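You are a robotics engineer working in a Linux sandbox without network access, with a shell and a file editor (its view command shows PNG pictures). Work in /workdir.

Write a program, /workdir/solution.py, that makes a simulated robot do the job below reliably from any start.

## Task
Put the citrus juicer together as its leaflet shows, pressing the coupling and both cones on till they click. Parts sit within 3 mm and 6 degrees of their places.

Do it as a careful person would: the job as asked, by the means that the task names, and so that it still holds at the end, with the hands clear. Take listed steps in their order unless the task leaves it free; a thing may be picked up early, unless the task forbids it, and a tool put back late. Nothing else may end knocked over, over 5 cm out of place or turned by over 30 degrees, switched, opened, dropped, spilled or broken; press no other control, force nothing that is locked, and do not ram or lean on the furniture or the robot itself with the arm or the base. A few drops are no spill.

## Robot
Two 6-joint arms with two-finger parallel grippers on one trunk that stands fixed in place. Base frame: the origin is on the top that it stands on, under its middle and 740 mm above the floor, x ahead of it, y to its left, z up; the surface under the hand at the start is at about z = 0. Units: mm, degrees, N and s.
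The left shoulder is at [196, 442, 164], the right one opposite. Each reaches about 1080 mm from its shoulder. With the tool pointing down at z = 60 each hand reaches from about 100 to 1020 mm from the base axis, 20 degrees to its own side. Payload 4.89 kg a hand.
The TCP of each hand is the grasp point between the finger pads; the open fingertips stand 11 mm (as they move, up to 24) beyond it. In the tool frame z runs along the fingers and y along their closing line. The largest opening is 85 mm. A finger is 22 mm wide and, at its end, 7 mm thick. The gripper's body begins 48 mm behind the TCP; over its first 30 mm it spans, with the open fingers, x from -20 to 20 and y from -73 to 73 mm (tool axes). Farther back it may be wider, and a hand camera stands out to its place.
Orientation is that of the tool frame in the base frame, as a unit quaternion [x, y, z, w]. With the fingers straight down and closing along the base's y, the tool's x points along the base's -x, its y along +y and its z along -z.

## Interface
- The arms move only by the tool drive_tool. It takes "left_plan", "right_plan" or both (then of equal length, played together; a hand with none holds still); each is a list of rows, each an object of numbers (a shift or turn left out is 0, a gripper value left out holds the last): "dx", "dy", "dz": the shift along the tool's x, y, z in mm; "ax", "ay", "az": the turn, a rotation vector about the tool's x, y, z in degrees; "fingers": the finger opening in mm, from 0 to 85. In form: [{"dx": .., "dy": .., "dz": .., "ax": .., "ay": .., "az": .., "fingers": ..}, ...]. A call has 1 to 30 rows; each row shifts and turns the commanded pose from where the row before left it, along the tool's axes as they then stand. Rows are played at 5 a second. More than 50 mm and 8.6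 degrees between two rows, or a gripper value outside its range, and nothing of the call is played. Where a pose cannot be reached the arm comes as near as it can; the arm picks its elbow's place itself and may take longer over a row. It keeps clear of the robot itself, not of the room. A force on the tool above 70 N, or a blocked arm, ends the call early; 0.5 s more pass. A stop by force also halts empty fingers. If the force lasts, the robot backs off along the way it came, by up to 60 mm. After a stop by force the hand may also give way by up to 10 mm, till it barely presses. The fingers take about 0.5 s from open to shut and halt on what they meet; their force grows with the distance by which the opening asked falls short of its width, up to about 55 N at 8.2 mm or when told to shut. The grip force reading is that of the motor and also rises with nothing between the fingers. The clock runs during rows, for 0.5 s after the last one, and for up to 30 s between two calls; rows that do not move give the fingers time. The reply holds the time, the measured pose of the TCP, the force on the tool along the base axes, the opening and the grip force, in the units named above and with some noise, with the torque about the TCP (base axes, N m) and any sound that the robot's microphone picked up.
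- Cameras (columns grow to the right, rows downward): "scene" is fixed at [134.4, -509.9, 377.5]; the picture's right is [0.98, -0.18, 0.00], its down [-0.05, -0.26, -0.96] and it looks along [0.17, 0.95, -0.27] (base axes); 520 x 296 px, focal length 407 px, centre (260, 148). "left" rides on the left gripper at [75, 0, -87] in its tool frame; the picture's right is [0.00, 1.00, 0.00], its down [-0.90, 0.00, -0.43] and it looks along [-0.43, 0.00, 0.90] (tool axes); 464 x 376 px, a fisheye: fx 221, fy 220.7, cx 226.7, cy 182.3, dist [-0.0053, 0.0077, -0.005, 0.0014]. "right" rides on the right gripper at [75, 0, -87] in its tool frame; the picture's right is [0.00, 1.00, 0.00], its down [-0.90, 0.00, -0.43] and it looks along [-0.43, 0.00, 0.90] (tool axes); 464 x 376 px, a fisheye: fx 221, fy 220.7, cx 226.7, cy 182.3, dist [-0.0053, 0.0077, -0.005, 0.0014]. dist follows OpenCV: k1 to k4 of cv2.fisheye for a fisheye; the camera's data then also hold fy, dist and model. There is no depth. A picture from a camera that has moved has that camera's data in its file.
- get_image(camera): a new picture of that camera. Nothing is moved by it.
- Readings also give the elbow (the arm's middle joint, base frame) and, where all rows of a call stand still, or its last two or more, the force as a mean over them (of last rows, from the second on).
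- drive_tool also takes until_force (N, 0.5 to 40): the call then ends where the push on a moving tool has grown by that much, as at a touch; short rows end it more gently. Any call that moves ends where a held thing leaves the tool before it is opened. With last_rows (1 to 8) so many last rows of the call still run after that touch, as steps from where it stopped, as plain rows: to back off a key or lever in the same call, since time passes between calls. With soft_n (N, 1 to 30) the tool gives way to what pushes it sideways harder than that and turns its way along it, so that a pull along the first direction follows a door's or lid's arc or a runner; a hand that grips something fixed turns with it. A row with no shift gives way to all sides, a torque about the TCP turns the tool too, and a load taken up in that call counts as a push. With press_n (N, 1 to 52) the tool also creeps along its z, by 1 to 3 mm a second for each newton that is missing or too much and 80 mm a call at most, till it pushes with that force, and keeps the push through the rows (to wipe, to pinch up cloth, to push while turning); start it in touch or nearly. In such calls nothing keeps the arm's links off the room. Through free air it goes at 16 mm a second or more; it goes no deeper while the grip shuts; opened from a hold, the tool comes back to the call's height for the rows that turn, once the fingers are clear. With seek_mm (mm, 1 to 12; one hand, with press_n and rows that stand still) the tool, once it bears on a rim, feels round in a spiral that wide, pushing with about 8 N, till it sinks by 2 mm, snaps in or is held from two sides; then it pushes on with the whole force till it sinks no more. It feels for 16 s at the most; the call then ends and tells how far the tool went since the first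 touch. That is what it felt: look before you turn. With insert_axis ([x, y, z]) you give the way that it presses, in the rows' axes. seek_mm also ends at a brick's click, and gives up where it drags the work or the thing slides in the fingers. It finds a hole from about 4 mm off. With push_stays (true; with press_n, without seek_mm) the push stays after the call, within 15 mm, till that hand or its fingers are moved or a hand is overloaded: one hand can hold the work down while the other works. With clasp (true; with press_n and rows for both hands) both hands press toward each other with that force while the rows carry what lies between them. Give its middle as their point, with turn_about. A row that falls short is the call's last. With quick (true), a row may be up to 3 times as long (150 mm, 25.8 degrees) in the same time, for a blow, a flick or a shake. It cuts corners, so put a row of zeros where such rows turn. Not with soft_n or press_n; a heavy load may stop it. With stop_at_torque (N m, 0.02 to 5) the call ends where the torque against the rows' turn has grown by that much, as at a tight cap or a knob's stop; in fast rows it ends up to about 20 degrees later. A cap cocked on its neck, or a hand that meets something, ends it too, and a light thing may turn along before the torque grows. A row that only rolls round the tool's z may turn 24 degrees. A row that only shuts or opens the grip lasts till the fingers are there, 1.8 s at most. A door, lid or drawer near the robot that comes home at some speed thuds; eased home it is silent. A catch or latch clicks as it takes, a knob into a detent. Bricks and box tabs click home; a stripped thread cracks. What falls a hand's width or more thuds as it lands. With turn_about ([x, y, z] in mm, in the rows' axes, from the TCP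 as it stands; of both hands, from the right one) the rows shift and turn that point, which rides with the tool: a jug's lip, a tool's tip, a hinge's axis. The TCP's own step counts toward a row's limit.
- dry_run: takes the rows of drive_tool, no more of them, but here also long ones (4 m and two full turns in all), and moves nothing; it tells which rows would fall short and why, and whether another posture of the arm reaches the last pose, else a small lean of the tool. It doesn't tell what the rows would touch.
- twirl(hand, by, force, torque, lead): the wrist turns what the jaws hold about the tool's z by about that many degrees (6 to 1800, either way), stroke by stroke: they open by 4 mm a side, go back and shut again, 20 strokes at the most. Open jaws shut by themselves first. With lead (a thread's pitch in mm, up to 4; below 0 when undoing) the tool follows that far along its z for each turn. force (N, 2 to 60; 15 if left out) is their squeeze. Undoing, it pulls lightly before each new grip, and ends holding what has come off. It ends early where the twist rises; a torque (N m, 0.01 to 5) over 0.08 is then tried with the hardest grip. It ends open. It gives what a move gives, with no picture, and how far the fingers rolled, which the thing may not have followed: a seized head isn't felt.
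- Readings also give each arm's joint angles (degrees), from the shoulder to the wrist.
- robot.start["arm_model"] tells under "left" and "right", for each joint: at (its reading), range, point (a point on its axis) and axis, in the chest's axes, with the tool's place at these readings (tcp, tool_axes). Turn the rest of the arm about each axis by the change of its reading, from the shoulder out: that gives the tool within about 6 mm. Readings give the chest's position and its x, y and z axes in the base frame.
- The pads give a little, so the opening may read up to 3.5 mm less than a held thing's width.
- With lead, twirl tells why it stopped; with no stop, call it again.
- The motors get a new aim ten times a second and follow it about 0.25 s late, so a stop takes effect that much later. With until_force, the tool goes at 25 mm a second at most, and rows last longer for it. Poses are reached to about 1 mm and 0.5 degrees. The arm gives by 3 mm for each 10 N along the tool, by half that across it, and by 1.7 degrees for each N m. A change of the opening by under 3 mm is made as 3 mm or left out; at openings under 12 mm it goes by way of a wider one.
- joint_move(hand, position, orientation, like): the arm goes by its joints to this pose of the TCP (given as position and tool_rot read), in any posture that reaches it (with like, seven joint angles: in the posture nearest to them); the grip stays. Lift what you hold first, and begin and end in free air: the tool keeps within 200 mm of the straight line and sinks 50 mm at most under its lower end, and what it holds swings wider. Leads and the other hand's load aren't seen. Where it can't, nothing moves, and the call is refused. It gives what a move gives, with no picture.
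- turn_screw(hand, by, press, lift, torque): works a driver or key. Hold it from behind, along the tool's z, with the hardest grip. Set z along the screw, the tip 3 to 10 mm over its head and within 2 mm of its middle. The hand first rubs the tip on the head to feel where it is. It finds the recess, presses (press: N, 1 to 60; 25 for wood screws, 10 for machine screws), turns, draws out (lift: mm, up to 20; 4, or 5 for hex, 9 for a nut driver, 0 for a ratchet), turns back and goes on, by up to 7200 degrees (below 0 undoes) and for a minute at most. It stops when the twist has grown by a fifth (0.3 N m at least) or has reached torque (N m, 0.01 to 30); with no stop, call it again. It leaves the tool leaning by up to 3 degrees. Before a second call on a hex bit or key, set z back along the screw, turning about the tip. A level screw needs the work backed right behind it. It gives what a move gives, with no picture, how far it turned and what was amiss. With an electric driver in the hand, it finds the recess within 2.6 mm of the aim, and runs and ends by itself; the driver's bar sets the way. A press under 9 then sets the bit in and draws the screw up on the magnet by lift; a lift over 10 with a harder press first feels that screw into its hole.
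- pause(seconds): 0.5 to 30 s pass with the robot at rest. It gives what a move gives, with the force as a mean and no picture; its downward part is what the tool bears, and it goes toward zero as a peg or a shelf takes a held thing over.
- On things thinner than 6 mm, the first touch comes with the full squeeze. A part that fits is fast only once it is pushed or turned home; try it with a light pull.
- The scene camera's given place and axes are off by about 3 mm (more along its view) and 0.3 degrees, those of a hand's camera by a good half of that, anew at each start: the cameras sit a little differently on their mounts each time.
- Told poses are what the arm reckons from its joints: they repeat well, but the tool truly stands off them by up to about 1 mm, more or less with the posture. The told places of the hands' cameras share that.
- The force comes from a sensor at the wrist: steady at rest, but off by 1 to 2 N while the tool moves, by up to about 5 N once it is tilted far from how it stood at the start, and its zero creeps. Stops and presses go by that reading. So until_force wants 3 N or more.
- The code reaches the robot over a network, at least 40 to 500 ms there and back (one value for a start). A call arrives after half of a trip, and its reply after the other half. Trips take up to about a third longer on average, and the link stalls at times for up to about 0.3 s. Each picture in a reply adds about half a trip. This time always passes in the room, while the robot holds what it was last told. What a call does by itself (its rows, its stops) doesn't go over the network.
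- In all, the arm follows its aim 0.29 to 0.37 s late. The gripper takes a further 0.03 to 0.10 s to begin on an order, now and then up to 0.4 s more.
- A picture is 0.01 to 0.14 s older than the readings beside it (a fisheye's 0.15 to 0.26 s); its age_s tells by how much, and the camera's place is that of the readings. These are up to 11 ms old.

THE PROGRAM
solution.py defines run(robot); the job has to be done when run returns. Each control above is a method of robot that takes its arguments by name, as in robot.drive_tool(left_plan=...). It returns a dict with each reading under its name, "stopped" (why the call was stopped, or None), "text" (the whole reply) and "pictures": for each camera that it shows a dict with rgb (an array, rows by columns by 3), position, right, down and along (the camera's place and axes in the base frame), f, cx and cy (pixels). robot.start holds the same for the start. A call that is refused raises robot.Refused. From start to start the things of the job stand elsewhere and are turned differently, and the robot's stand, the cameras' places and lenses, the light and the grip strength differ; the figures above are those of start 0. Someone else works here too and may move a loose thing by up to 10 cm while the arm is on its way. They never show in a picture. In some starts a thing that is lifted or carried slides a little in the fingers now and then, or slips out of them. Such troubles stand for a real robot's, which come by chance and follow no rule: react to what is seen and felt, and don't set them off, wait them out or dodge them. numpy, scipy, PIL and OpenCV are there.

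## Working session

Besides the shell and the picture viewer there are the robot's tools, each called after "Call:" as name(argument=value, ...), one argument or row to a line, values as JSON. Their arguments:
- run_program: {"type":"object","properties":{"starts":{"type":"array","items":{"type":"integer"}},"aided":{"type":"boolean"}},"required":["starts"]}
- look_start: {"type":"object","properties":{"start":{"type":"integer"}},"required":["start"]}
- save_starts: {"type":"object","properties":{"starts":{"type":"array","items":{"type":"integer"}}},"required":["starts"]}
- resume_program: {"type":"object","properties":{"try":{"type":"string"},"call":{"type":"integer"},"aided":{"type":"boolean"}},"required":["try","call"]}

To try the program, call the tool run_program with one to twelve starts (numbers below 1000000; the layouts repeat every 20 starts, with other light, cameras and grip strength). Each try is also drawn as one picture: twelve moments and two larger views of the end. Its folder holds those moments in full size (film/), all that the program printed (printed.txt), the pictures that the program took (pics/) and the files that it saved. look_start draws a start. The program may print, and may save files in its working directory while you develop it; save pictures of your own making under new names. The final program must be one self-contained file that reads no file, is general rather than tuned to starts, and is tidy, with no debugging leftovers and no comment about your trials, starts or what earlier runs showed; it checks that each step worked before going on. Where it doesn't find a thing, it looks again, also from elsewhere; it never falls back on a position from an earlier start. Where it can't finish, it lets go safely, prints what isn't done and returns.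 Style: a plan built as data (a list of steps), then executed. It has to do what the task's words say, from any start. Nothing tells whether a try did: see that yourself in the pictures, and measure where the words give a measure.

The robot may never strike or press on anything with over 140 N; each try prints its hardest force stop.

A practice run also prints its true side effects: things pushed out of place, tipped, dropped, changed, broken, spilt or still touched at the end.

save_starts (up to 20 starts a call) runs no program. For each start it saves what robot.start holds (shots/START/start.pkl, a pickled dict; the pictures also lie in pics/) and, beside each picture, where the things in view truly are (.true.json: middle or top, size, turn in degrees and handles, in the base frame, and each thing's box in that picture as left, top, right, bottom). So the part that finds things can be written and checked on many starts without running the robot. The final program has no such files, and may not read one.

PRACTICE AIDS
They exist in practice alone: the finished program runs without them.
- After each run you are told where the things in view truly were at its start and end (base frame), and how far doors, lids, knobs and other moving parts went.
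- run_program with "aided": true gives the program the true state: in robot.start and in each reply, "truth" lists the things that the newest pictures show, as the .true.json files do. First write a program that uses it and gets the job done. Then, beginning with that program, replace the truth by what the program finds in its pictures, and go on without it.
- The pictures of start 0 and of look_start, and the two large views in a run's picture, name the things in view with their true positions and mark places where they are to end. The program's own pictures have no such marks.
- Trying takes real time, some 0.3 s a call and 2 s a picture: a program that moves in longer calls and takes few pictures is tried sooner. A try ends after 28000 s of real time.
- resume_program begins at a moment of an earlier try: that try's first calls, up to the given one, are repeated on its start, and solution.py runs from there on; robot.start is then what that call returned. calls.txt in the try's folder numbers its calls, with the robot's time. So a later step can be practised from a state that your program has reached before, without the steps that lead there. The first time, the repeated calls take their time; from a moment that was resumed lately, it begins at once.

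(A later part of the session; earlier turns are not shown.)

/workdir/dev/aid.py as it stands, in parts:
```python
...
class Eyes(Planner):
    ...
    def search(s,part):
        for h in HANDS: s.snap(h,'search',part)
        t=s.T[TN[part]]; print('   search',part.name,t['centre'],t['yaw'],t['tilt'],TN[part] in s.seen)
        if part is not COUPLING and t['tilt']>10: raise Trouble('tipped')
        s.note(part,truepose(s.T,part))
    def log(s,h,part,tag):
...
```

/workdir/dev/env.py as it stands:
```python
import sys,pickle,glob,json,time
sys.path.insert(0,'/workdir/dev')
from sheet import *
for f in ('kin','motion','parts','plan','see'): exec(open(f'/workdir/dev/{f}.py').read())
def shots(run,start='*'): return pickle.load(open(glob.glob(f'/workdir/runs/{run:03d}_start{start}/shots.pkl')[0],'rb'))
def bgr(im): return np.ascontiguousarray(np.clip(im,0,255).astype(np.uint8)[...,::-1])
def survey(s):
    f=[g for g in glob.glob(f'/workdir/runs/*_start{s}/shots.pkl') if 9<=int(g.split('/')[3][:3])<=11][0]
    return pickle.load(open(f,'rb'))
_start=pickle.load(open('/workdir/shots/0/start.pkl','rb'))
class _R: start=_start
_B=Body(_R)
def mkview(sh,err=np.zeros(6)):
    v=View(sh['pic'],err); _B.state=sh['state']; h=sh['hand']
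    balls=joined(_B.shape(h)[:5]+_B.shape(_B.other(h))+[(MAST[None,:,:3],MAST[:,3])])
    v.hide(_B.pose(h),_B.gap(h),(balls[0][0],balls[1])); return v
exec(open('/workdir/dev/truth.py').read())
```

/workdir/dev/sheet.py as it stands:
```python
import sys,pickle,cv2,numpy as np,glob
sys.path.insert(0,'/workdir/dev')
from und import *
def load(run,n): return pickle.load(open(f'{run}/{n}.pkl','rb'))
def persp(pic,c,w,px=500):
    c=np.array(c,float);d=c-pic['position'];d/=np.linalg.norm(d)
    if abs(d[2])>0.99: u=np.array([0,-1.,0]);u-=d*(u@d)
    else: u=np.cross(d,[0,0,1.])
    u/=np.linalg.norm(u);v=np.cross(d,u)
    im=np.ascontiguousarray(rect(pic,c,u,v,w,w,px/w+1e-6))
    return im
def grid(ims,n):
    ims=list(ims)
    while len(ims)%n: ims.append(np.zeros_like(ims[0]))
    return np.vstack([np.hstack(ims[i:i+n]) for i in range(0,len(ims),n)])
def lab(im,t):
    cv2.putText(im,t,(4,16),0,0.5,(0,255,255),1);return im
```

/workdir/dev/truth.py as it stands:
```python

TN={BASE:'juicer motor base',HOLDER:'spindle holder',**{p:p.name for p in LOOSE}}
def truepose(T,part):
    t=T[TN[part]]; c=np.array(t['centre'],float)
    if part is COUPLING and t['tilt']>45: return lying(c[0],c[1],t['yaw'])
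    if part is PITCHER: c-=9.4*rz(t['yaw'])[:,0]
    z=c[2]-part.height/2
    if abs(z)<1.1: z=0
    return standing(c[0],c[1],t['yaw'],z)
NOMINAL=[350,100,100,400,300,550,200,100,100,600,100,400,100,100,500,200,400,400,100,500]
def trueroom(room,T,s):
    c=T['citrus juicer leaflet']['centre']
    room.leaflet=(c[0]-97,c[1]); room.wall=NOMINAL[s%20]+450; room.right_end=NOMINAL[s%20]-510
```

```bash
cd /workdir && for s in 23 37; do echo "=== $s"; cut -c1-150 runs/021_start$s/log.txt | tail -48; done; echo == 29; grep -n -A14 -B3 "70 N" runs/021_start29/log.txt | cut -c1-150
```

```text
=== 23
31 l drive coupling     at pick      z=25.9 F=[0.5, 0.4, -0.1] gap=36.5 
32 l drive coupling     closed       z=26.1 F=[0.6, 0.8, 0.3] gap=22.0 
35 l drive coupling     lifted       z=135.5 F=[0.4, 0.7, -1.3] gap=22.0 inhand [-0.1 -0.5  0.7] yaw 0 tilt 91
   placed motor base [0. 0. 0.] yaw 0 0
40 l drive coupling     over seat    z=182.8 F=[-1.6, -1.0, -1.2] gap=22.0 inhand [ 0.5 -0.3  0.6] yaw -1 tilt 1
44 l drive coupling     touch 9.1    z=102.0 F=[0.1, -1.0, -5.9] gap=22.0 
44 l                      push       z=102.0 F=[-1.2, -1.1, -1.0] gap=22.0 
45 l                      push       z=101.7 F=[-2.6, -0.5, 6.9] gap=22.0 
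46 l                      push       z=100.4 F=[-2.0, 0.0, 4.9] gap=22.0 
47 l                      push       z=99.7 F=[-2.8, -0.6, 8.0] gap=22.0 
48 l                      push       z=98.8 F=[-3.6, 0.1, 12.2] gap=22.0 
50 l                      push       z=98.8 F=[-2.3, -1.1, 2.9] gap=22.0 
50 l                      push       z=98.7 F=[-3.1, -0.9, 7.2] gap=22.0 
51 l                      push       z=98.6 F=[-3.9, -0.4, 11.4] gap=22.0 
52 l                      push       z=98.0 F=[-4.9, 0.2, 16.5] gap=22.0 
53 l                      push       z=97.2 F=[-3.0, -1.3, 19.4] gap=22.0 
54 l                      push       z=96.2 F=[-3.5, -1.1, 21.7] gap=22.0 
55 l drive coupling     in 2.6       z=95.5 F=[-0.6, -2.4, -4.8] gap=22.0 inhand [-0.4  0.5  0.4] yaw -1 tilt 1
58 l drive coupling     left         z=141.8 F=[-1.8, -0.9, -1.6] gap=30.5 
64 l drive coupling     on top 2.4   z=120.4 F=[-0.2, -0.4, 0.3] gap=7.2 
64 l                      push       z=120.3 F=[-1.2, -0.1, 2.9] gap=7.2 
65 l                      push       z=120.1 F=[-1.8, -1.0, 8.4] gap=7.2 
66 l                      push       z=120.0 F=[-2.5, 2.0, 11.8] gap=7.2 
67 l                      push       z=119.9 F=[-2.4, -1.3, 14.9] gap=7.2 
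68 l                      push       z=119.9 F=[-2.4, 0.5, 20.0] gap=7.2 
69 l                      push       z=119.8 F=[-5.2, -1.3, 24.0] gap=7.2 
70 l                      push       z=119.8 F=[-3.2, -0.2, 28.9] gap=7.2 
70 l                      push       z=119.8 F=[-3.9, -0.4, 32.3] gap=7.2 
71 l                      push       z=119.7 F=[-5.6, 0.2, 38.3] gap=7.2 
72 l                      push       z=119.7 F=[-6.5, 0.1, 41.4] gap=7.2 
73 l                      push       z=119.6 F=[-4.4, 1.2, 46.3] gap=7.2 
74 l                      push       z=119.6 F=[-6.0, -1.1, 49.9] gap=7.2 
75 l                      push       z=119.5 F=[-2.8, -0.8, 51.7] gap=7.2 
RETRY the drive coupling didn't click
TROUBLE the drive coupling didn't click
drive coupling [216.0, 355.0, 79.0] 4
=== 37
   placed motor base [0. 0. 0.] yaw 0 0
76 r drive coupling     over seat    z=182.9 F=[-0.8, -0.4, -1.3] gap=22.0 inhand [-0.3 -0.4  0.6] yaw -22 tilt 1
80 r drive coupling     touch 9.4    z=102.2 F=[-0.7, -0.5, -0.2] gap=22.0 
81 r                      push       z=102.5 F=[-2.7, -2.7, 1.5] gap=22.0 
82 r                      push       z=102.2 F=[-1.4, -1.4, 4.9] gap=22.0 
83 r                      push       z=102.2 F=[-3.1, -3.6, 6.8] gap=22.0 
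84 r                      push       z=101.7 F=[-1.9, -2.2, 7.7] gap=22.0 
85 r                      push       z=100.2 F=[-1.0, -1.5, 8.4] gap=22.0 
86 r                      push       z=99.7 F=[-0.9, -2.2, 11.0] gap=22.0 
88 r                      push       z=99.7 F=[-1.0, -1.1, 3.6] gap=22.0 
89 r                      push       z=99.7 F=[-2.6, -3.4, 5.7] gap=22.0 
90 r                      push       z=99.9 F=[-0.8, -1.4, 6.9] gap=22.0 
91 r                      push       z=99.8 F=[-1.4, -1.3, 10.6] gap=22.0 
92 r                      push       z=97.7 F=[-1.2, -2.0, 8.7] gap=22.0 
93 r                      push       z=97.6 F=[-1.0, -2.2, 11.5] gap=22.0 
94 r                      push       z=97.5 F=[-1.0, -2.6, 12.8] gap=22.0 
95 r                      push       z=97.3 F=[-1.1, -3.1, 15.6] gap=22.0 
96 r                      push       z=97.0 F=[-1.4, -3.1, 17.2] gap=22.0 
97 r                      push       z=96.6 F=[-1.5, -3.7, 18.7] gap=22.0 
98 r                      push       z=96.4 F=[0.1, -1.3, 20.3] gap=22.0 
99 r drive coupling     in 3.6       z=96.4 F=[-2.1, -3.1, 0.5] gap=22.0 inhand [-1.2  0.3  0.1] yaw -22 tilt 2
102 r drive coupling     left         z=141.2 F=[-0.3, -1.2, -1.4] gap=30.4 
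108 r drive coupling     on top 3.8   z=121.8 F=[-1.0, -0.4, 1.1] gap=8.4 
108 r                      push       z=121.8 F=[-1.0, -0.6, 2.8] gap=8.4 
110 r                      push       z=121.7 F=[-1.6, -1.1, 5.6] gap=8.4 
110 r                      push       z=121.7 F=[-1.4, -1.2, 7.1] gap=8.4 
111 r                      push       z=121.6 F=[-1.9, -2.3, 10.4] gap=8.4 
112 r                      push       z=121.6 F=[-1.9, -2.6, 12.2] gap=8.4 
113 r                      push       z=121.3 F=[-2.5, -3.2, 14.7] gap=8.4 
114 r                      push       z=121.1 F=[-2.7, -4.5, 16.8] gap=8.4 
115 r                      push       z=121.0 F=[-3.9, -2.6, 18.5] gap=8.4 
116 r                      push       z=121.0 F=[-3.7, -2.5, 20.1] gap=8.4 
117 r                      push       z=120.9 F=[-1.2, -1.6, 23.1] gap=8.4 
118 r                      push       z=120.9 F=[-2.3, -0.3, 24.7] gap=8.4 
119 r                      push       z=120.9 F=[-1.4, -2.7, 28.0] gap=8.4 
120 r                      push       z=120.9 F=[-2.6, -1.8, 29.4] gap=8.4 
121 r                      push       z=120.8 F=[-3.2, -2.2, 32.7] gap=8.4 
122 r                      push       z=120.8 F=[-2.0, -3.5, 34.3] gap=8.4 
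123 r                      push       z=120.8 F=[-1.8, -1.6, 37.0] gap=8.4 
124 r                      push       z=120.7 F=[-2.0, -1.4, 38.4] gap=8.4 
125 r                      push       z=120.7 F=[-2.4, -2.2, 42.2] gap=8.4 
126 r                      push       z=120.7 F=[-2.0, -2.2, 43.2] gap=8.4 
127 r                      push       z=120.6 F=[-0.9, -0.2, 46.3] gap=8.4 
128 r                      push       z=120.6 F=[-0.8, -0.2, 48.7] gap=8.4 
129 r                      push       z=120.5 F=[-1.3, -0.9, 51.6] gap=8.4 
RETRY the drive coupling didn't click
TROUBLE the drive coupling didn't click
drive coupling [407.0, 390.0, 81.0] 5
== 29
61-   placed drive spindle [ 0. -1.  0.] yaw 0 0
62-204 l juice pitcher      at pick      z=44.3 F=[0.1, -0.6, 1.1] gap=44.3 
63-206 l juice pitcher      closed       z=44.4 F=[-0.5, -1.0, 0.7] gap=30.0 
64:   stopped stopped in row 4 (left hand): the force on the tool passed its limit at 70 N (the readings are from after the stop); the commanded pose 
65-210 l juice pitcher      lifted       z=147.6 F=[0.2, -0.1, 0.4] gap=27.3 inhand [ -0.6   0.6 103.3] yaw 5 tilt 0 SLID
66-   placed motor base [0. 0. 0.] yaw 0 0
67-215 l juice pitcher      over seat    z=195.6 F=[0.1, 0.4, 0.1] gap=27.3 inhand [256.7 226.5 153.2] yaw 144 tilt 0 SLID
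68-223 l juice pitcher      touch -1.7   z=104.6 F=[0.0, -0.7, 0.3] gap=27.3 
69-223 l juice pitcher      in -1.7      z=104.6 F=[0.0, -0.7, 0.3] gap=27.3 inhand [256.6 227.6  61.3] yaw 144 tilt 0 SLID
70-227 l juice pitcher      left         z=149.4 F=[0.3, 0.0, 0.0] gap=38.4 
71-   placed juice pitcher [-222.6  261.2  -62. ] yaw 144 0
72-237 l pulp basket        at pick      z=26.6 F=[0.0, -0.4, 0.7] gap=35.3 
73-239 l pulp basket        closed       z=26.9 F=[-0.5, -0.6, 1.1] gap=22.1 
74-243 l pulp basket        lifted       z=136.5 F=[-0.1, 0.5, -0.7] gap=22.1 inhand [-0.5  0.4 -0.1] yaw 0 tilt 0
75-   placed motor base [0. 0. 0.] yaw 0 0
76-247 l pulp basket        over seat    z=222.8 F=[1.0, -0.7, -0.2] gap=22.1 inhand [0.3 0.5 0.2] yaw 0 tilt 0
77-252 l pulp basket        touch -1.7   z=130.9 F=[0.0, -0.6, 0.5] gap=22.1 
78-252 l pulp basket        in -1.7      z=130.9 F=[0.0, -0.6, 0.5] gap=22.1 inhand [0.6 0.2 0.3] yaw 0 tilt 0
```

```bash
cd /workdir && echo == 22; cut -c1-150 runs/021_start22/log.txt | head -20; echo == 31;  cut -c1-150 runs/021_start31/log.txt | head -20; echo == 27; cut -c1-150 runs/021_start27/log.txt | tail -10; echo == 25; grep -n -A22 "pulp control ring  at pick" runs/021_start25/log.txt | cut -c1-150 | head -40
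```

```text
== 22
33 r drive coupling     at pick      z=24.8 F=[0.2, 0.2, 0.7] gap=36.0 
36 r drive coupling     closed       z=24.8 F=[-0.2, 0.7, 0.8] gap=21.6 
40 r drive coupling     lifted       z=134.4 F=[0.0, 0.2, 0.3] gap=21.6 inhand [-0.8 -0.2 -0.4] yaw 0 tilt 91
47 r drive coupling     over rest    z=134.1 F=[-0.4, -0.1, 0.4] gap=21.6 inhand [-1.6  1.1  0.3] yaw 0 tilt 90 SLID
52 r                    down 0.1     z=24.9 F=[0.2, 0.1, 0.5] gap=21.6 
   MOVED drive coupling [114. 121.] [183. -60.  11.] [ 289.72557112 -100.14249049   11.        ] True
RETRY the drive coupling has moved
   search drive coupling [282.0, -113.0, 11.0] -121.0 90 True
83 l drive coupling     at pick      z=26.7 F=[-1.3, 0.0, -0.6] gap=36.0 
85 l drive coupling     closed       z=26.9 F=[-1.3, -0.1, -0.4] gap=30.0 
RETRY the fingers didn't close on the drive coupling
   search drive coupling [281.0, -113.0, 11.0] -121.0 90 True
98 l drive coupling     at pick      z=26.9 F=[-1.1, -0.6, -0.6] gap=36.4 
101 l drive coupling     closed       z=27.1 F=[-1.6, -0.6, -0.4] gap=30.0 
RETRY the fingers didn't close on the drive coupling
   search drive coupling [280.0, -112.0, 11.0] -121.0 90 True
114 l drive coupling     at pick      z=26.1 F=[-1.1, -0.3, -0.4] gap=36.0 
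116 l drive coupling     closed       z=26.3 F=[-1.3, -0.2, -0.2] gap=30.0 
RETRY the fingers didn't close on the drive coupling
   search drive coupling [280.0, -112.0, 11.0] -121.0 90 True
== 31
42 r drive coupling     at pick      z=24.4 F=[-0.1, 0.2, 0.3] gap=36.4 
44 r drive coupling     closed       z=24.5 F=[0.1, 0.3, 0.4] gap=21.6 
47 r drive coupling     lifted       z=133.9 F=[-0.3, 0.2, -0.5] gap=21.6 inhand [ 0.1  0.3 -0.5] yaw 0 tilt 91
   heard thud
   stopped stopped in row 1 (right hand): the held thing left the tool; the commanded pose is now the measured one
RETRY the right arm didn't get through (stopped in row 1 (right hand): the held thing left the tool; the commanded pose is now the measured one)
54 r drive coupling     dropped      z=133.8 F=[-0.3, 0.3, 0.1] gap=0.0 
   search drive coupling [209.0, 178.0, 11.0] -91.0 90 True
   MOVED drive coupling [53.  5.] [209.2617861  192.99771543  11.        ] [221.95365289 244.96346075  11.        ] True
RETRY the drive coupling has moved
   search drive coupling [223.0, 230.0, 11.0] -86.0 90 True
76 l drive coupling     at pick      z=26.2 F=[-0.5, -0.6, 1.5] gap=36.4 
78 l drive coupling     closed       z=26.1 F=[-0.5, -0.8, 1.4] gap=30.0 
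RETRY the fingers didn't close on the drive coupling
   search drive coupling [222.0, 229.0, 11.0] -87.0 90 True
87 l drive coupling     at pick      z=25.9 F=[-0.5, -1.0, 1.0] gap=36.0 
89 l drive coupling     closed       z=25.9 F=[-0.6, -0.7, 1.1] gap=30.0 
RETRY the fingers didn't close on the drive coupling
   search drive coupling [222.0, 229.0, 11.0] -87.0 90 True
98 l drive coupling     at pick      z=26.2 F=[-0.4, -1.6, 1.3] gap=36.4 
== 27
72 r drive spindle      at pick      z=49.9 F=[-0.4, -0.4, 0.1] gap=27.6 
73 r drive spindle      closed       z=50.0 F=[-0.2, -0.3, 0.8] gap=12.8 
76 r drive spindle      lifted       z=159.4 F=[-0.1, -0.1, -0.5] gap=12.8 inhand [-0.1  0.6  0.5] yaw 0 tilt 0
   heard thud
   stopped stopped in row 7 (right hand): the held thing left the tool; the commanded pose is now the measured one
RETRY the right arm didn't get through (stopped in row 7 (right hand): the held thing left the tool; the commanded pose is now the measured one)
80 r drive spindle      dropped      z=187.4 F=[0.1, 0.1, 0.0] gap=0.0 
   search drive spindle [277.0, 291.0, 7.0] 129.0 90 True
TROUBLE tipped
drive spindle [277.0, 291.0, 7.0] 90
== 25
63:218 r pulp control ring  at pick      z=30.8 F=[-0.3, 0.2, 0.5] gap=34.0 
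64-220 r pulp control ring  closed       z=31.1 F=[-0.4, 0.1, 0.7] gap=18.0 
65-   stopped stopped in row 4 (right hand): the held thing left the tool; the commanded pose is now the measured one
66-223 r pulp control ring  lifted       z=140.9 F=[-0.4, 0.1, 0.0] gap=0.0 inhand [ -2.6   0.  110. ] yaw -0 tilt 0 SLID
67-RETRY the pulp control ring slipped out of the fingers
68-223 r pulp control ring  dropped      z=140.9 F=[-0.4, 0.1, 0.0] gap=0.0 
69-   search pulp control ring [230.0, 346.0, 12.0] 138.0 0 True
70:236 r pulp control ring  at pick      z=32.5 F=[-0.4, 0.0, 0.5] gap=34.0 
71-237 r pulp control ring  closed       z=32.5 F=[-0.3, 0.0, 0.6] gap=18.0 
72-241 r pulp control ring  lifted       z=142.5 F=[-0.9, 0.1, -0.6] gap=18.0 inhand [-0.3 -0.2 -0.4] yaw 0 tilt 0
73-246 r pulp control ring  over rest    z=142.4 F=[-0.6, 0.6, 0.3] gap=18.0 inhand [-0.4 -0.1 -0.6] yaw -0 tilt 0
74-250 r                    down -0.1    z=32.4 F=[-0.1, 0.3, 0.8] gap=18.0 
75:267 l pulp control ring  at pick      z=38.9 F=[0.6, -0.7, -0.1] gap=20.4 
76-269 l pulp control ring  closed       z=38.9 F=[0.5, -0.7, 0.0] gap=6.0 
77-272 l pulp control ring  lifted       z=148.3 F=[-0.4, -0.7, -0.9] gap=6.0 inhand [-0.1 -0.   0. ] yaw -0 tilt 1
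78-   placed motor base [0. 0. 0.] yaw 0 0
79-275 l pulp control ring  over seat    z=238.4 F=[0.4, -0.6, -1.1] gap=6.0 inhand [-0.1 -0.   0.1] yaw 0 tilt 0
80-280 l pulp control ring  touch 6.1    z=154.0 F=[-0.1, 0.1, 0.8] gap=6.0 
81-280 l                      push       z=154.0 F=[-0.9, -0.6, 3.5] gap=6.0 
82-281 l                      push       z=154.0 F=[-1.6, -1.4, 8.8] gap=6.0 
83-   stopped stopped in row 5 (left hand): the held thing left the tool; the commanded pose is now the measured one
84-288 l                    sought       z=156.1 F=[-0.3, -1.1, 1.9] gap=0.0 
85-289 l                      push       z=155.9 F=[-0.8, -1.4, 5.5] gap=0.0 
86-290 l                      push       z=155.8 F=[-1.6, -1.8, 8.2] gap=0.0 
87-291 l                      push       z=155.8 F=[-1.9, -2.6, 13.2] gap=0.0 
88-292 l pulp control ring  in 8.0       z=155.9 F=[-0.1, -1.6, 0.9] gap=0.0 inhand [ 2.  -6.   8.2] yaw 0 tilt 0 SLID
89-RETRY the pulp control ring didn't go in
90-294 l pulp control ring  dropped      z=202.5 F=[0.2, -0.2, -0.5] gap=0.0 
91-   search pulp control ring [371.0, 540.0, 121.0] -5.0 0 True
92-RETRY no hand reaches the pulp control ring
93-   search pulp control ring [371.0, 540.0, 121.0] -5.0 0 True
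94-RETRY no hand reaches the pulp control ring
95-   search pulp control ring [371.0, 540.0, 121.0] -5.0 0 True
96-RETRY no hand reaches the pulp control ring
97-   search pulp control ring [371.0, 540.0, 121.0] -5.0 0 True
```

```bash
cd /workdir && cat > dev/brief.py <<'E'
import sys,re,glob
run,part=sys.argv[1:3]
for f in sorted(glob.glob(f'/workdir/runs/{int(run):03d}_start*/log.txt')):
    on=False; out=[]; z0=None
    for l in open(f):
        if part in l and ' touch ' in l:
            on=True; sh=float(re.search(r'touch (\S+)',l)[1]); z0=float(re.search(r'z=(\S+)',l)[1])-sh; out.append(f'\n  touch {sh}'); continue
        if not on: continue
        if 'on top' in l:
            sh=float(re.search(r'on top (\S+)',l)[1]); z0=float(re.search(r'z=(\S+)',l)[1])-sh; out.append(f'\n  TOP {sh}')
        elif ' push ' in l or 'sought' in l or 'wiggle' in l:
            F=eval(re.search(r'F=(\[.*?\])',l)[1]); out.append(('SOUGHT ' if 'sought' in l else 'W' if 'wiggle' in l else '')+'%.1f/%.0f'%(float(re.search(r'z=(\S+)',l)[1])-z0,F[2]))
        elif 'heard' in l: out.append(l.split()[-1].upper())
        elif ' in ' in l and part in l: out.append('IN '+l.split(' in ')[1].split()[0]+' '+l.split('gap=')[1].strip())
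        elif 'placed '+part in l or 'RETRY' in l: out.append('| '+l.strip()[:60]); on=False
    print(f.split('/')[3][4:],' '.join(out))
E
python dev/brief.py 21 "drive coupling"; python dev/brief.py 21 "lime cone"; python dev/brief.py 21 "lemon cone"
```

```text
start20 
  touch 9.0 9.1/5 8.6/8 8.2/11 SOUGHT 4.9/2 4.9/6 4.8/14 4.7/6 4.6/14 4.4/18 3.9/22 IN 3.9 22.1 inhand [-0.2  0.6 -0.1] yaw -19 tilt 3 SLID 
  TOP 5.5 5.5/3 5.4/8 5.3/11 5.2/16 5.2/19 5.1/22 2.4/21 SNAP 0.7/20 | placed drive coupling [0. 0. 0.] yaw 21 0
start22 
start23 
  touch 9.1 9.1/-1 8.8/7 7.5/5 6.8/8 5.9/12 5.9/3 5.8/7 5.7/11 5.1/16 4.3/19 3.3/22 IN 2.6 22.0 inhand [-0.4  0.5  0.4] yaw -1 tilt 1 
  TOP 2.4 2.3/3 2.1/8 2.0/12 1.9/15 1.9/20 1.8/24 1.8/29 1.8/32 1.7/38 1.7/41 1.6/46 1.6/50 1.5/52 | RETRY the drive coupling didn't click
start24 
  touch 8.6 8.6/2 8.4/10 6.8/8 5.8/11 5.8/7 5.7/11 5.3/16 4.6/21 4.2/27 IN 3.5 22.1 inhand [ 0.   0.  -0.5] yaw 0 tilt 0 
  TOP 3.8 3.7/3 3.7/8 3.7/11 3.7/16 3.7/19 3.6/24 3.6/27 3.4/31 SNAP 0.5/26 | placed drive coupling [0. 1. 0.] yaw 0 0
start25 
  touch 9.8 9.8/0 9.8/2 9.7/4 8.5/4 8.1/6 6.6/6 6.6/7 6.1/9 6.1/1 6.1/3 5.8/6 5.8/8 5.6/10 5.1/12 5.0/13 4.6/14 4.4/16 4.0/19 2.6/19 SNAP 0.5/17 IN -0.2 22.0 inhand [-0.5 -0.2  1.1] yaw 0 tilt 1 | placed drive coupling [0. 0. 0.] yaw 0 1
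start26 
  touch 7.4 8.6/2 8.4/6 7.8/8 6.6/7 5.7/10 5.7/0 5.7/3 5.5/9 5.2/12 4.6/14 4.1/17 3.4/19 1.7/17 SNAP 0.2/18 IN 0.2 21.9 inhand [ 0.6  0.1 -0. ] yaw -0 tilt 1 | placed drive coupling [0. 0. 1.] yaw 0 1
start27 
  touch 8.4 8.5/2 7.8/8 6.9/9 6.0/12 6.0/2 5.9/11 5.5/15 4.9/18 4.1/21 2.2/20 SNAP 0.7/20 IN 0.5 22.0 inhand [ 0.6 -0.2  0.4] yaw -0 tilt 0 | placed drive coupling [0. 0. 0.] yaw 0 0
start28 
  touch 9.3 9.3/4 8.4/7 8.0/8 7.2/11 5.7/10 5.3/13 5.2/5 5.2/7 5.2/12 5.1/15 4.2/17 3.8/20 3.3/23 IN 3.4 22.0 inhand [-0.1 -0.7 -0.1] yaw 0 tilt 1 
  TOP 4.3 4.3/3 4.2/8 4.2/10 4.1/15 4.1/17 4.1/22 4.0/24 SNAP 0.7/20 | placed drive coupling [0. 0. 0.] yaw 0 0
start29 
  touch 10.5 10.8/4 10.1/8 9.7/10 SOUGHT 6.5/1 6.5/4 6.4/12 6.3/4 6.2/12 6.0/15 5.6/20 5.2/23 IN 5.1 22.1 inhand [ 0.2 -0.2  1. ] yaw 25 tilt 5 SLID 
  TOP 5.5 5.4/3 5.4/9 5.3/11 5.3/16 5.2/19 5.0/22 4.8/26 4.4/30 SNAP 0.5/22 | placed drive coupling [0. 0. 0.] yaw 24 0
start31 
start32 
  touch 7.7 8.1/2 8.1/9 7.6/11 5.8/10 5.3/14 5.3/2 5.3/9 5.0/13 4.9/16 4.2/20 3.2/23 IN 3.2 22.1 inhand [-0.2  0.1 -0.5] yaw 0 tilt 1 
  TOP 4.3 4.3/3 4.2/8 4.2/11 4.2/16 4.1/18 4.1/23 4.0/25 2.2/26 SNAP 0.1/24 | placed drive coupling [0. 0. 0.] yaw 0 0
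start37 
  touch 9.4 9.7/2 9.4/5 9.4/7 8.9/8 7.4/8 6.9/11 6.9/4 6.9/6 7.1/7 7.0/11 4.9/9 4.8/12 4.7/13 4.5/16 4.2/17 3.8/19 3.6/20 IN 3.6 22.0 inhand [-1.2  0.3  0.1] yaw -22 tilt 2 
  TOP 3.8 3.8/3 3.7/6 3.7/7 3.6/10 3.6/12 3.3/15 3.1/17 3.0/18 3.0/20 2.9/23 2.9/25 2.9/28 2.9/29 2.8/33 2.8/34 2.8/37 2.7/38 2.7/42 2.7/43 2.6/46 2.6/49 2.5/52 | RETRY the drive coupling didn't click
start20 
  touch 2.6 2.4/4 2.3/8 2.2/10 2.1/5 2.0/8 2.0/10 1.8/16 1.5/19 1.5/22 IN 2.1 35.9 inhand [-0.5  0.1  1.1] yaw 1 tilt 0 
  TOP -0.2 -0.2/2 -0.5/7 -0.7/10 -0.9/12 -1.1/17 -1.2/20 -1.3/23 -1.5/27 -1.6/30 -1.9/33 SNAP -3.0/35 | placed lime cone [1. 0. 0.] yaw 0 0
start22 
start23 
start24 
  touch 1.8 1.7/3 1.5/8 1.4/11 1.6/5 1.5/8 1.3/13 1.2/15 1.1/18 1.0/23 IN 1.6 35.9 inhand [ 0.3 -0.1  0.6] yaw 0 tilt 0 
  TOP -0.3 -0.5/2 -0.8/5 -1.2/10 -1.4/13 -1.6/15 -1.7/18 -2.1/23 -2.2/25 -2.3/27 SNAP -3.3/31 | placed lime cone [1. 0. 0.] yaw 1 0
start25 
start26 
  touch 14.0 13.9/3 13.8/8 13.7/9 SOUGHT 13.5/9 IN 13.5 36.0 inhand [-0.3 -0.3  0.5] yaw -1 tilt 1 | RETRY the lime cone didn't go in 
  touch 1.7 1.7/3 1.4/8 1.3/11 1.5/6 1.4/9 1.2/13 1.2/16 1.2/18 0.9/22 IN 1.7 36.0 inhand [-0.3 -0.2  0.7] yaw 0 tilt 0 
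  TOP -0.9 -1.0/3 -1.4/8 -1.6/10 -1.8/14 -1.9/16 -2.1/21 -2.2/23 SNAP -3.1/26 | placed lime cone [1. 0. 0.] yaw 0 0
start27 
start28 
  touch 14.0 14.0/3 13.8/8 13.8/10 SOUGHT 1.4/2 1.3/5 1.1/8 1.1/10 1.3/5 1.1/8 1.0/12 0.9/15 0.8/17 0.6/21 IN 1.3 36.0 inhand [-0.  -0.5  0.3] yaw 0 tilt 2 
  TOP 0.3 0.1/2 -0.2/4 -0.3/9 -0.5/12 -0.6/14 -1.0/19 -1.1/22 -1.3/24 SNAP -2.2/26 | placed lime cone [0. 0. 0.] yaw 0 0
start29 
  touch 1.6 1.5/4 1.4/9 1.3/12 1.4/7 1.3/10 1.2/16 1.2/18 1.0/20 SNAP 0.1/26 IN 0.3 35.9 inhand [-0.1 -0.6  0.5] yaw -0 tilt 0 | placed lime cone [1. 0. 0.] yaw 0 0
start31 
start32 
  touch 1.7 1.6/3 1.3/8 1.2/11 1.4/6 1.3/8 1.2/13 1.2/16 1.1/18 0.8/22 IN 1.5 35.9 inhand [-0.3  0.3  0.5] yaw -0 tilt 0 
  TOP 0.1 -0.1/4 -0.4/6 -1.0/11 -1.1/13 -1.3/16 -1.4/19 -1.4/23 -1.6/26 SNAP -2.7/25 | placed lime cone [0. 0. 0.] yaw 0 1
start37 
start20 
  touch 1.1 1.0/3 0.8/9 0.7/11 0.7/17 0.6/20 0.5/22 IN 1.1 54.1 inhand [0.  0.3 0.1] yaw 0 tilt 0 
  TOP 0.0 0.0/2 -0.4/7 -0.6/10 -0.8/13 -1.1/18 -1.3/20 -1.5/23 -1.7/28 -1.7/30 SNAP -2.8/30 | placed lemon cone [0. 0. 0.] yaw 0 0
start22 
start23 
start24 
  touch 1.4 1.3/3 1.2/6 1.1/8 1.0/12 0.9/14 0.9/16 0.9/20 IN 1.4 54.1 inhand [ 0.  -0.3  0.4] yaw -0 tilt 1 
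  TOP 1.2 1.0/2 0.5/6 0.7/9 0.2/10 0.0/12 -0.2/15 -0.4/16 -0.5/18 -0.7/22 -1.0/24 -1.0/26 -1.1/29 SNAP -2.1/30 | placed lemon cone [0. 0. 0.] yaw 0 0
start25 
start26 
  touch 1.1 0.9/3 0.7/7 0.6/10 0.6/12 0.5/15 0.4/17 0.3/21 IN 1.0 55.9 inhand [ 1.2  0.1 -0. ] yaw -0 tilt 0 
  TOP 0.0 -0.1/3 -0.5/6 -0.6/9 -0.8/10 -1.0/12 -1.3/17 -1.4/19 -1.5/21 -1.9/24 -2.3/26 SNAP -2.6/28 | placed lemon cone [0. 1. 0.] yaw 0 1
start27 
start28 
  touch 1.3 1.3/3 1.1/7 1.0/11 0.7/13 0.6/17 0.6/19 0.7/24 IN 1.2 56.0 inhand [-0.7 -0.2  0.2] yaw -1 tilt 1 
  TOP -0.1 -0.3/4 -0.5/7 -0.7/10 -0.9/12 -1.2/14 -1.5/18 -1.6/20 -1.9/22 -2.0/26 -2.4/28 -3.0/31 SNAP -3.3/32 | placed lemon cone [2. 1. 0.] yaw 1 2
start29 
  touch 1.2 1.1/3 1.0/9 0.9/12 1.1/17 1.1/19 0.8/23 IN 1.4 56.1 inhand [0.  0.1 0.4] yaw -0 tilt 0 
  TOP -0.7 -1.0/5 -1.1/8 -1.0/11 -1.2/14 -1.4/18 -1.5/22 SNAP -2.4/22 | placed lemon cone [1. 0. 0.] yaw 1 0
start31 
start32 
  touch 1.3 1.2/3 1.0/7 0.9/10 0.8/12 0.6/17 SNAP 0.0/18 IN 0.4 56.1 inhand [ 0.5 -0.   0.4] yaw 0 tilt 1 | placed lemon cone [ 0. -1.  0.] yaw 0 0
start37 
```

```bash
cd /workdir && for p in "drive spindle" "juice pitcher" "pulp basket" "pulp control ring" "dust cover"; do echo "#### $p"; python dev/brief.py 21 "$p" | tr -d '\n' | sed 's/start/\nstart/g' | grep touch; done
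```

```text
#### drive spindle
start20   touch 12.9 13.3/2 10.8/-1 9.1/0 7.9/0 5.8/-0 4.4/-0 3.4/-0 1.2/-0 0.4/0 0.4/4 0.4/6 0.4/10 IN 0.4 12.7 inhand [ 0.7 -0.7  0.3] yaw 1 tilt 0 | placed drive spindle [0. 0. 0.] yaw 1 0
start24   touch 0.1 IN 0.1 12.7 inhand [-0.5  0.2  0.1] yaw 1 tilt 0 | placed drive spindle [0. 0. 0.] yaw 1 0
start25   touch -0.2 IN -0.2 12.8 inhand [-0.4 -0.2 -0.3] yaw -1 tilt 0 | placed drive spindle [0. 0. 0.] yaw 1 1
start26   touch 0.3 IN 0.3 12.8 inhand [ 0.2  0.1 -0.7] yaw -1 tilt 0 | placed drive spindle [1. 1. 1.] yaw 0 1
start28   touch -0.2 IN -0.2 12.8 inhand [-0.2 -0.2 -0.2] yaw 0 tilt 1 | placed drive spindle [0. 0. 0.] yaw 0 0
start29   touch 12.2 12.5/2 10.4/1 8.1/1 7.7/2 5.3/1 4.3/0 2.8/1 1.5/1 -0.3/3 -0.3/7 -0.3/9 -0.4/15 IN -0.4 12.8 inhand [-0.1 -0.1 -0.4] yaw -0 tilt 0 | placed drive spindle [ 0. -1.  0.] yaw 0 0
start32   touch 0.2 IN 0.2 12.8 inhand [0.4 0.  0.2] yaw 1 tilt 0 | placed drive spindle [0. 1. 0.] yaw 1 0
#### juice pitcher
start20   touch 30.3 30.3/4 30.3/6 30.3/11 SOUGHT 0.2/1 0.2/3 0.2/9 IN 0.2 29.9 inhand [0.2 0.1 0.2] yaw 0 tilt 0 | placed juice pitcher [0.6 0.  0. ] yaw 0 0
start24   touch 0.1 IN 0.1 29.9 inhand [ 0.4 -0.6  0.1] yaw 0 tilt 0 | placed juice pitcher [0.5 0.6 0. ] yaw 0 0
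start25   touch 0.3 IN 0.3 30.0 inhand [-0.  -0.3  0.3] yaw -0 tilt 0 | placed juice pitcher [ 0.6 -0.2  0. ] yaw 0 0
start26   touch 30.5 30.5/3 30.5/6 30.5/11 SOUGHT -0.3/1 -0.3/3 -0.3/8 IN -0.3 29.9 inhand [ 1.   0.6 -0.3] yaw 0 tilt 0 | placed juice pitcher [-0.3 -1.3  0. ] yaw 0 0
start28   touch 0.3 IN 0.3 29.9 inhand [-0.3  0.3  0.3] yaw 0 tilt 0 | placed juice pitcher [0.3 0.  0. ] yaw 0 0
start29   touch -1.7 IN -1.7 27.3 inhand [256.6 227.6  61.3] yaw 144 tilt 0 SLID | placed juice pitcher [-222.6  261.2  -62. ] yaw 144 0
start32   touch 0.1 IN 0.1 30.0 inhand [-0.  -0.   0.1] yaw 1 tilt 0 | placed juice pitcher [ 0.5 -0.4  0. ] yaw 1 0
#### pulp basket
start20   touch 0.8 IN 0.8 22.1 inhand [-1.   0.6  0.8] yaw -0 tilt 0 | placed pulp basket [0. 1. 0.] yaw 0 0
start24   touch 10.5 10.4/2 10.2/6 10.3/8 10.2/10 SOUGHT 0.8/1 0.8/3 0.8/7 0.8/9 IN 0.8 22.1 inhand [0.6 0.3 0.8] yaw -0 tilt 0 | placed pulp basket [-2. -1.  0.] yaw 0 0
start25   touch 1.4 IN 1.4 22.0 inhand [0.1 0.6 1.4] yaw 0 tilt 0 | placed pulp basket [0. 0. 0.] yaw 0 0
start26   touch 10.8 10.7/3 10.5/7 10.5/9 SOUGHT 0.9/1 0.9/3 0.9/8 0.9/10 IN 0.9 21.9 inhand [0.5 0.6 0.9] yaw 0 tilt 0 | placed pulp basket [-1. -2.  0.] yaw 0 0
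start28   touch 1.3 IN 1.3 22.0 inhand [ 0.1 -0.2  1.3] yaw -1 tilt 0 | placed pulp basket [0. 0. 0.] yaw 1 0
start29   touch -1.7 IN -1.7 22.1 inhand [0.6 0.2 0.3] yaw 0 tilt 0 | placed pulp basket [  0.   0. -14.] yaw 0 0
start32   touch 0.1 IN 0.1 22.1 inhand [ 0.2 -0.1  0.1] yaw -0 tilt 0 | placed pulp basket [0. 0. 0.] yaw 0 0
#### pulp control ring
start20   touch 0.1 IN 0.1 6.0 inhand [ 0.3  0.7 -0.5] yaw 0 tilt 0 | placed pulp control ring [1.  0.  0.5] yaw 0 0
start24   touch 4.3 3.7/1 3.6/6 2.9/7 1.8/9 0.0/9 -0.1/12 IN -0.2 6.0 inhand [ 0.4  0.1 -1.8] yaw -0 tilt 2 SLID | placed pulp control ring [-1.   1.   0.5] yaw 1 0
start25   touch 6.1 6.1/4 6.1/9 SOUGHT 8.2/2 8.0/6 7.9/8 7.9/13 IN 8.0 0.0 inhand [ 2.  -6.   8.2] yaw 0 tilt 0 SLID | RETRY the pulp control ring didn't go in
start26   touch 4.8 4.8/3 4.6/7 4.1/8 3.8/11 SOUGHT -1.2/7 IN -1.2 6.0 inhand [-0.6 -0.4 -1.8] yaw 0 tilt 0 SLID | placed pulp control ring [ 0.  -2.   0.5] yaw 1 0
start28   touch -0.3 IN -0.3 6.1 inhand [ 0.   0.3 -0.8] yaw 0 tilt 0 | placed pulp control ring [-2.   0.   0.5] yaw 1 0
start29   touch -2.0 IN -2.0 6.1 inhand [0.3 0.4 0.4] yaw -0 tilt 0 | placed pulp control ring [  0.    0.  -13.5] yaw 0 0
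start32   touch 0.2 IN 0.2 6.1 inhand [ 0.5 -0.3 -0.3] yaw -0 tilt 0 | placed pulp control ring [ 0.  -1.   0.5] yaw 4 0
#### dust cover
start20   touch 7.0 6.7/2 6.6/6 5.7/7 5.4/10 SOUGHT 1.0/5 0.8/10 IN 0.8 21.6 inhand [-1.1  1.3 -0. ] yaw -0 tilt 0 | placed dust cover [-3. -2.  1.] yaw 1 0
start24   touch 1.4 IN 1.4 22.1 inhand [0.3 0.3 0.4] yaw 0 tilt 0 | placed dust cover [1. 0. 1.] yaw 0 0
start26   touch 0.9 IN 0.9 21.9 inhand [ 0.6  0.5 -0. ] yaw 1 tilt 0 | placed dust cover [-1. -1.  1.] yaw 1 0
start28   touch 0.9 IN 0.9 21.5 inhand [ 0.2 -0.2 -0.1] yaw 1 tilt 0 | placed dust cover [1. 0. 1.] yaw 1 0
start29   touch -2.5 IN -2.5 22.1 inhand [ 1.6  0.  -0.5] yaw 0 tilt 0 SLID | placed dust cover [ 0.  0. -3.] yaw 0 2
start32   touch 1.6 1.4/3 1.4/5 1.4/10 IN 1.4 21.6 inhand [0.4 0.6 0.4] yaw 0 tilt 0 | placed dust cover [1. 0. 1.] yaw 0 0
```

```bash
cd /workdir && ls -l --time-style=full-iso solution.py | cut -c30-; for d in runs/020_* runs/021_*; do echo $d $(stat -c %y $d/log.txt | cut -c12-19) $(stat -c %y $d/film.png | cut -c12-19) $(ls $d/pics | wc -l); done; ls runs/021_start20; head -5 runs/021_start20/calls.txt | cut -c1-200; nproc; free -g | head -2
```

```text
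3 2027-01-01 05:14:38.419497197 +0000 solution.py
runs/020_start0 04:06:31 00:00:00 40
runs/020_start1 04:14:05 00:00:00 170
runs/020_start10 04:12:26 00:00:00 172
runs/020_start17 04:08:00 00:00:00 48
runs/020_start3 04:06:21 00:00:00 34
runs/020_start5 04:06:30 00:00:00 40
runs/021_start20 05:33:09 00:00:00 198
runs/021_start22 05:18:19 00:00:00 86
runs/021_start23 05:17:21 00:00:00 42
runs/021_start24 05:31:41 00:00:00 182
runs/021_start25 05:24:30 00:00:00 180
runs/021_start26 05:33:42 00:00:00 206
runs/021_start27 05:17:22 00:00:00 54
runs/021_start28 05:29:41 00:00:00 210
runs/021_start29 05:26:40 00:00:00 222
runs/021_start31 05:17:50 00:00:00 96
runs/021_start32 05:27:59 00:00:00 174
runs/021_start37 05:18:04 00:00:00 54
calls.txt
film
film.png
log.txt
pics
printed.txt
shots.pkl
solution.py
1 1.2 s drive_tool
2 2.5 s drive_tool
3 2.8 s dry_run
4 5.6 s drive_tool
5 5.9 s get_image
2
               total        used        free      shared  buff/cache   available
Mem:               3           0           3           0           0           3
```

View /workdir/runs/021_start29/film.png

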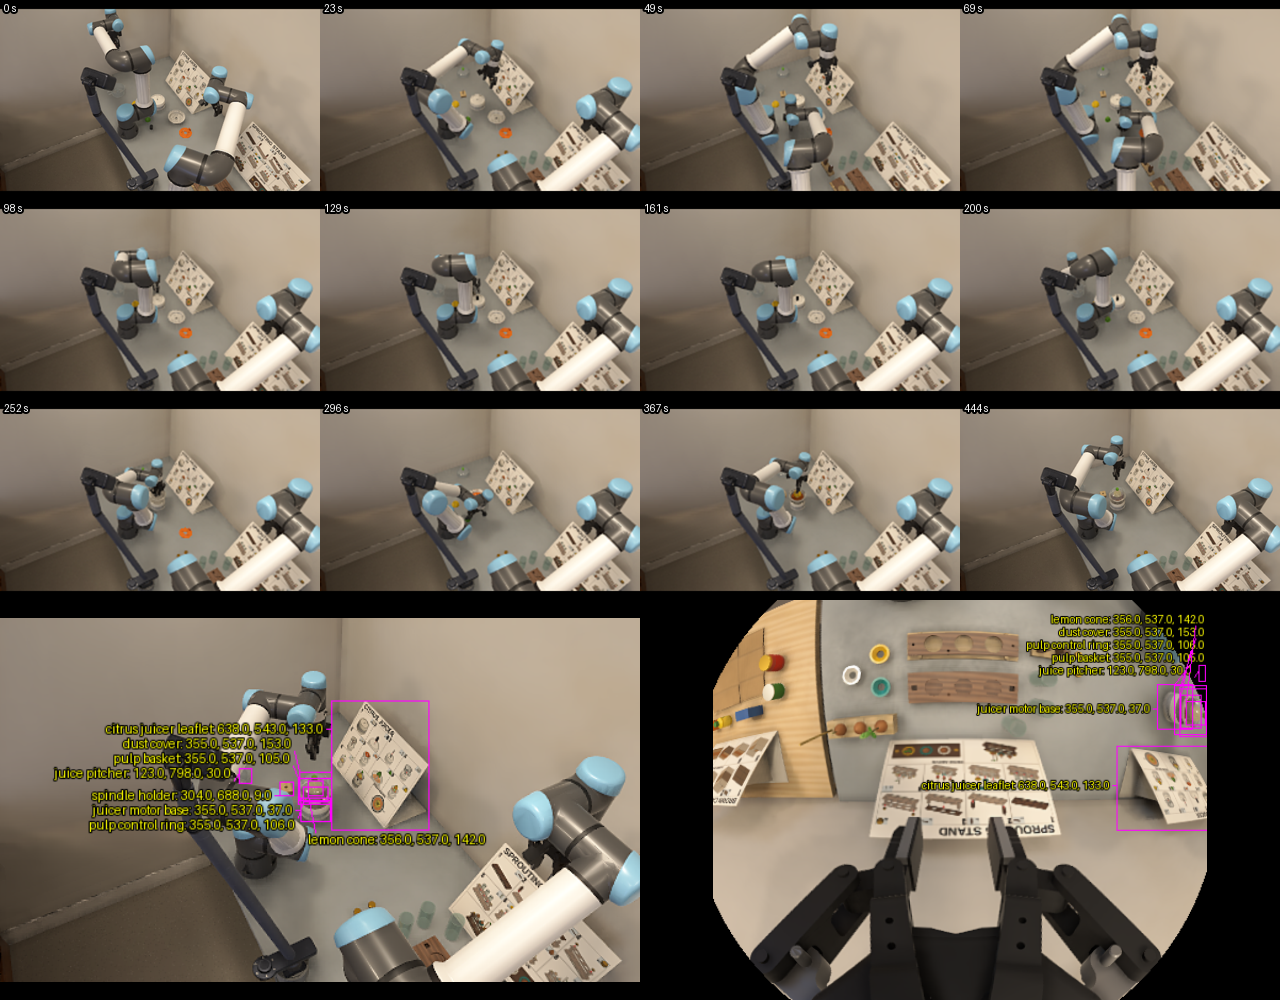

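```bash
cd /workdir && grep -h SLID runs/020_start10/log.txt runs/020_start1/log.txt | cut -c1-150 | sed 's/F=\[[^]]*\]//' ; cat > dev/pick.py <<'E'
exec(open('/workdir/dev/env.py').read())
run,start,tag=int(sys.argv[1]),sys.argv[2],sys.argv[3]
S=[s for s in shots(run,start) if s['tag'].startswith(tag)]
if len(sys.argv)>4: S=[S[int(i)] for i in sys.argv[4].split(',')]
ims=[lab(bgr(s['pic']['rgb']),f"{s['tag']} {s['part']}") for s in S]
cv2.imwrite('/workdir/v/a.png',grid(ims,min(4 if len(ims)>6 else 3,len(ims))))
E
python dev/pick.py 21 24 "over seat"
```

```text
19 r drive coupling     lifted       z=136.2  gap=22.1 inhand [68.6 -0.3 86.1] yaw 0 tilt 91 SLID
55 r drive coupling     in 2.7       z=93.1  gap=22.1 inhand [ 0.   0.1 -0.5] yaw 0 tilt 4 SLID
24 l drive coupling     lifted       z=135.6  gap=22.0 inhand [-77.    0.4  77.9] yaw 0 tilt 91 SLID
```

View /workdir/v/a.png

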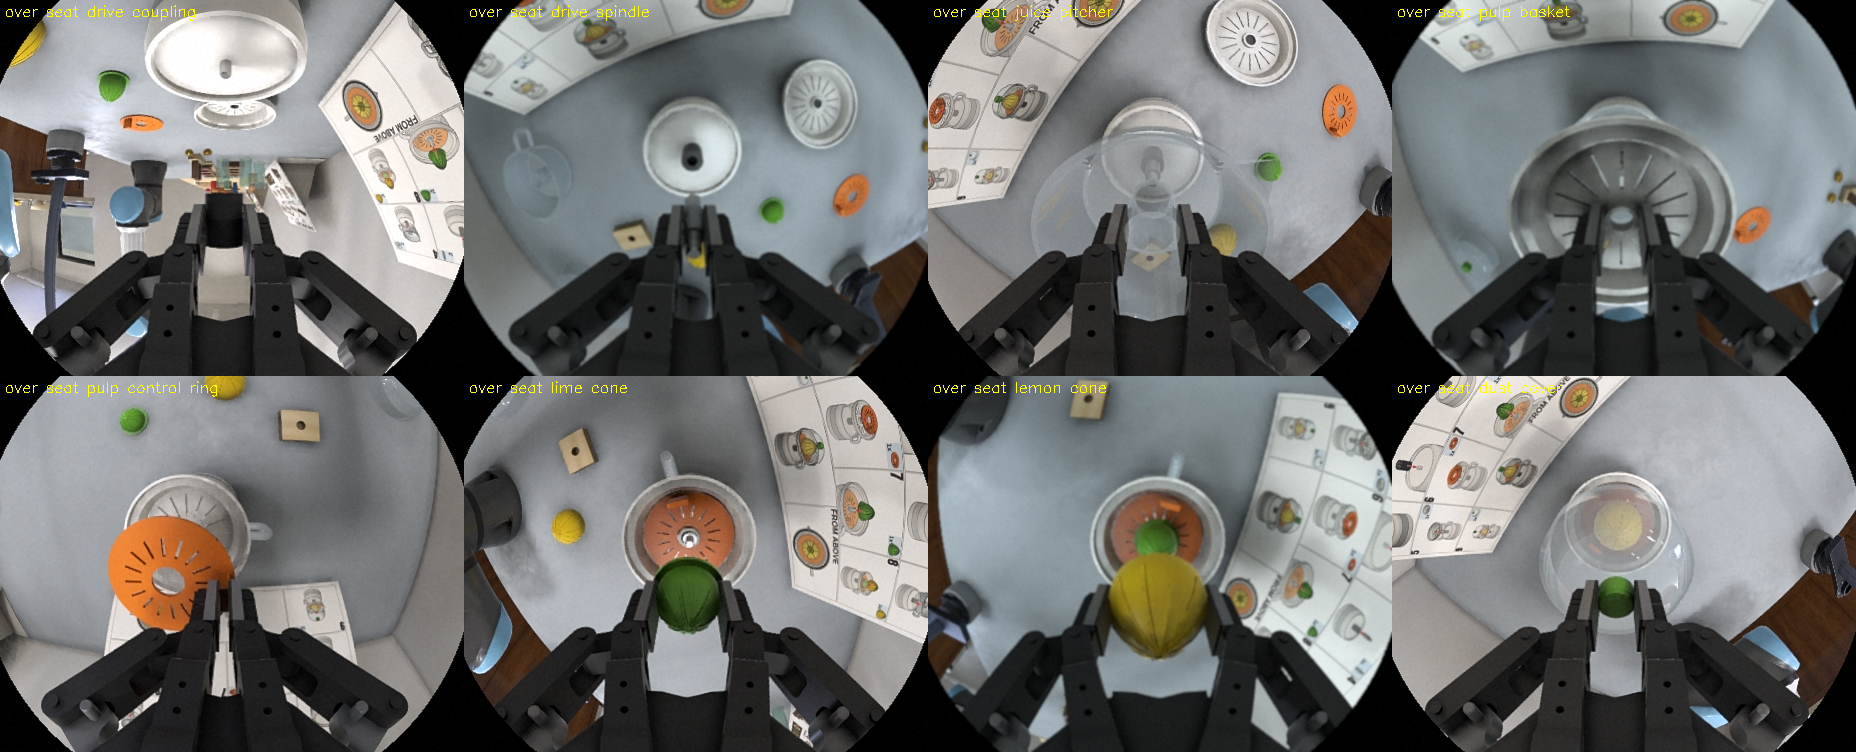

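```bash
cd /workdir && for r in 013 014 015 016; do echo "== $r"; cut -c1-170 runs/${r}_start10/printed.txt | grep -iE "lifted|hand|over" | head -9; done; python dev/pick.py 21 26 survey
```

```text
== 013
lifted     t=93.7 p=[241.4 198.6 140.7] F=[0.2, -0.1, -0.7] T=[0.01, 0.02, 0.0] gap=12.9 g=52.9 stop=None 
== 014
pushed     t=129.3 p=[395.4 120.3 135.1] F=[0.2, 1.0, 1.1] T=[-0.03, -0.04, 0.01] gap=12.9 g=52.7 stop=stopped in row 5 (right hand): the force on the tool changed by as 
pushed     t=134.0 p=[395.5 119.9 135.4] F=[0.8, 0.5, 1.0] T=[0.0, -0.03, 0.03] gap=12.9 g=52.5 stop=stopped in row 5 (right hand): the force on the tool changed by as mu
pushed     t=138.7 p=[395.3 120.1 135.1] F=[0.7, 0.1, 1.5] T=[0.01, 0.03, 0.03] gap=12.9 g=53.0 stop=stopped in row 5 (right hand): the force on the tool changed by as mu
== 015
lifted     t=142.4 p=[422.  272.1 217.8] F=[0.0, -0.1, -0.7] T=[0.02, 0.01, 0.0] gap=29.9 g=30.2 stop= 
near       t=150.0 p=[394.9 120.4 135.4] F=[0.3, -0.3, 1.3] T=[0.07, 0.01, 0.02] gap=29.9 g=30.7 stop=stopped in row 7 (left hand): the force on the tool changed by as mu
near       t=151.3 p=[394.9 120.3 135.4] F=[0.3, -0.4, 1.3] T=[0.08, -0.01, 0.01] gap=29.9 g=30.1 stop=stopped in row 3 (left hand): the force on the tool changed by as m
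lifted     t=173.3 p=[435.3 -71.  197.8] F=[0.0, 0.1, -0.7] T=[-0.02, 0.02, 0.0] gap=22.1 g=41.1 stop= 
lifted     t=203.1 p=[ 441.5 -196.7  202.2] F=[0.4, 0.0, -0.3] T=[0.01, 0.06, 0.01] gap=6.1 g=50.8 stop= 
== 016
lifted     t=230.2 p=[505.4  80.2 197.7] F=[0.0, 0.0, -0.8] T=[-0.01, 0.01, 0.0] gap=36.0 g=52.4 stop= 
lifted     t=278.0 p=[274.5  48.1 197.1] F=[-0.3, -0.2, -0.9] T=[0.01, -0.04, 0.0] gap=56.1 g=52.4 stop= 
    n='dust cover'; y=b.T[n]['yaw']; mate(b,n,xy(b,n),y,51,123,[77],36,14,14,8)
    reach(b,h,raised(pick,80),opening); b.snap(h,n+' hover')
    return self.travel_to(hand, self.arms[hand].joints(*pose)[0], fingers)
    raise Trouble(f"the {hand} arm didn't get through: {stopped}")
<run_path>.Trouble: the left arm didn't get through: stopped in row 23 (left hand): the arm was blocked (forearm on something outside); the commanded pose is now the meas
```

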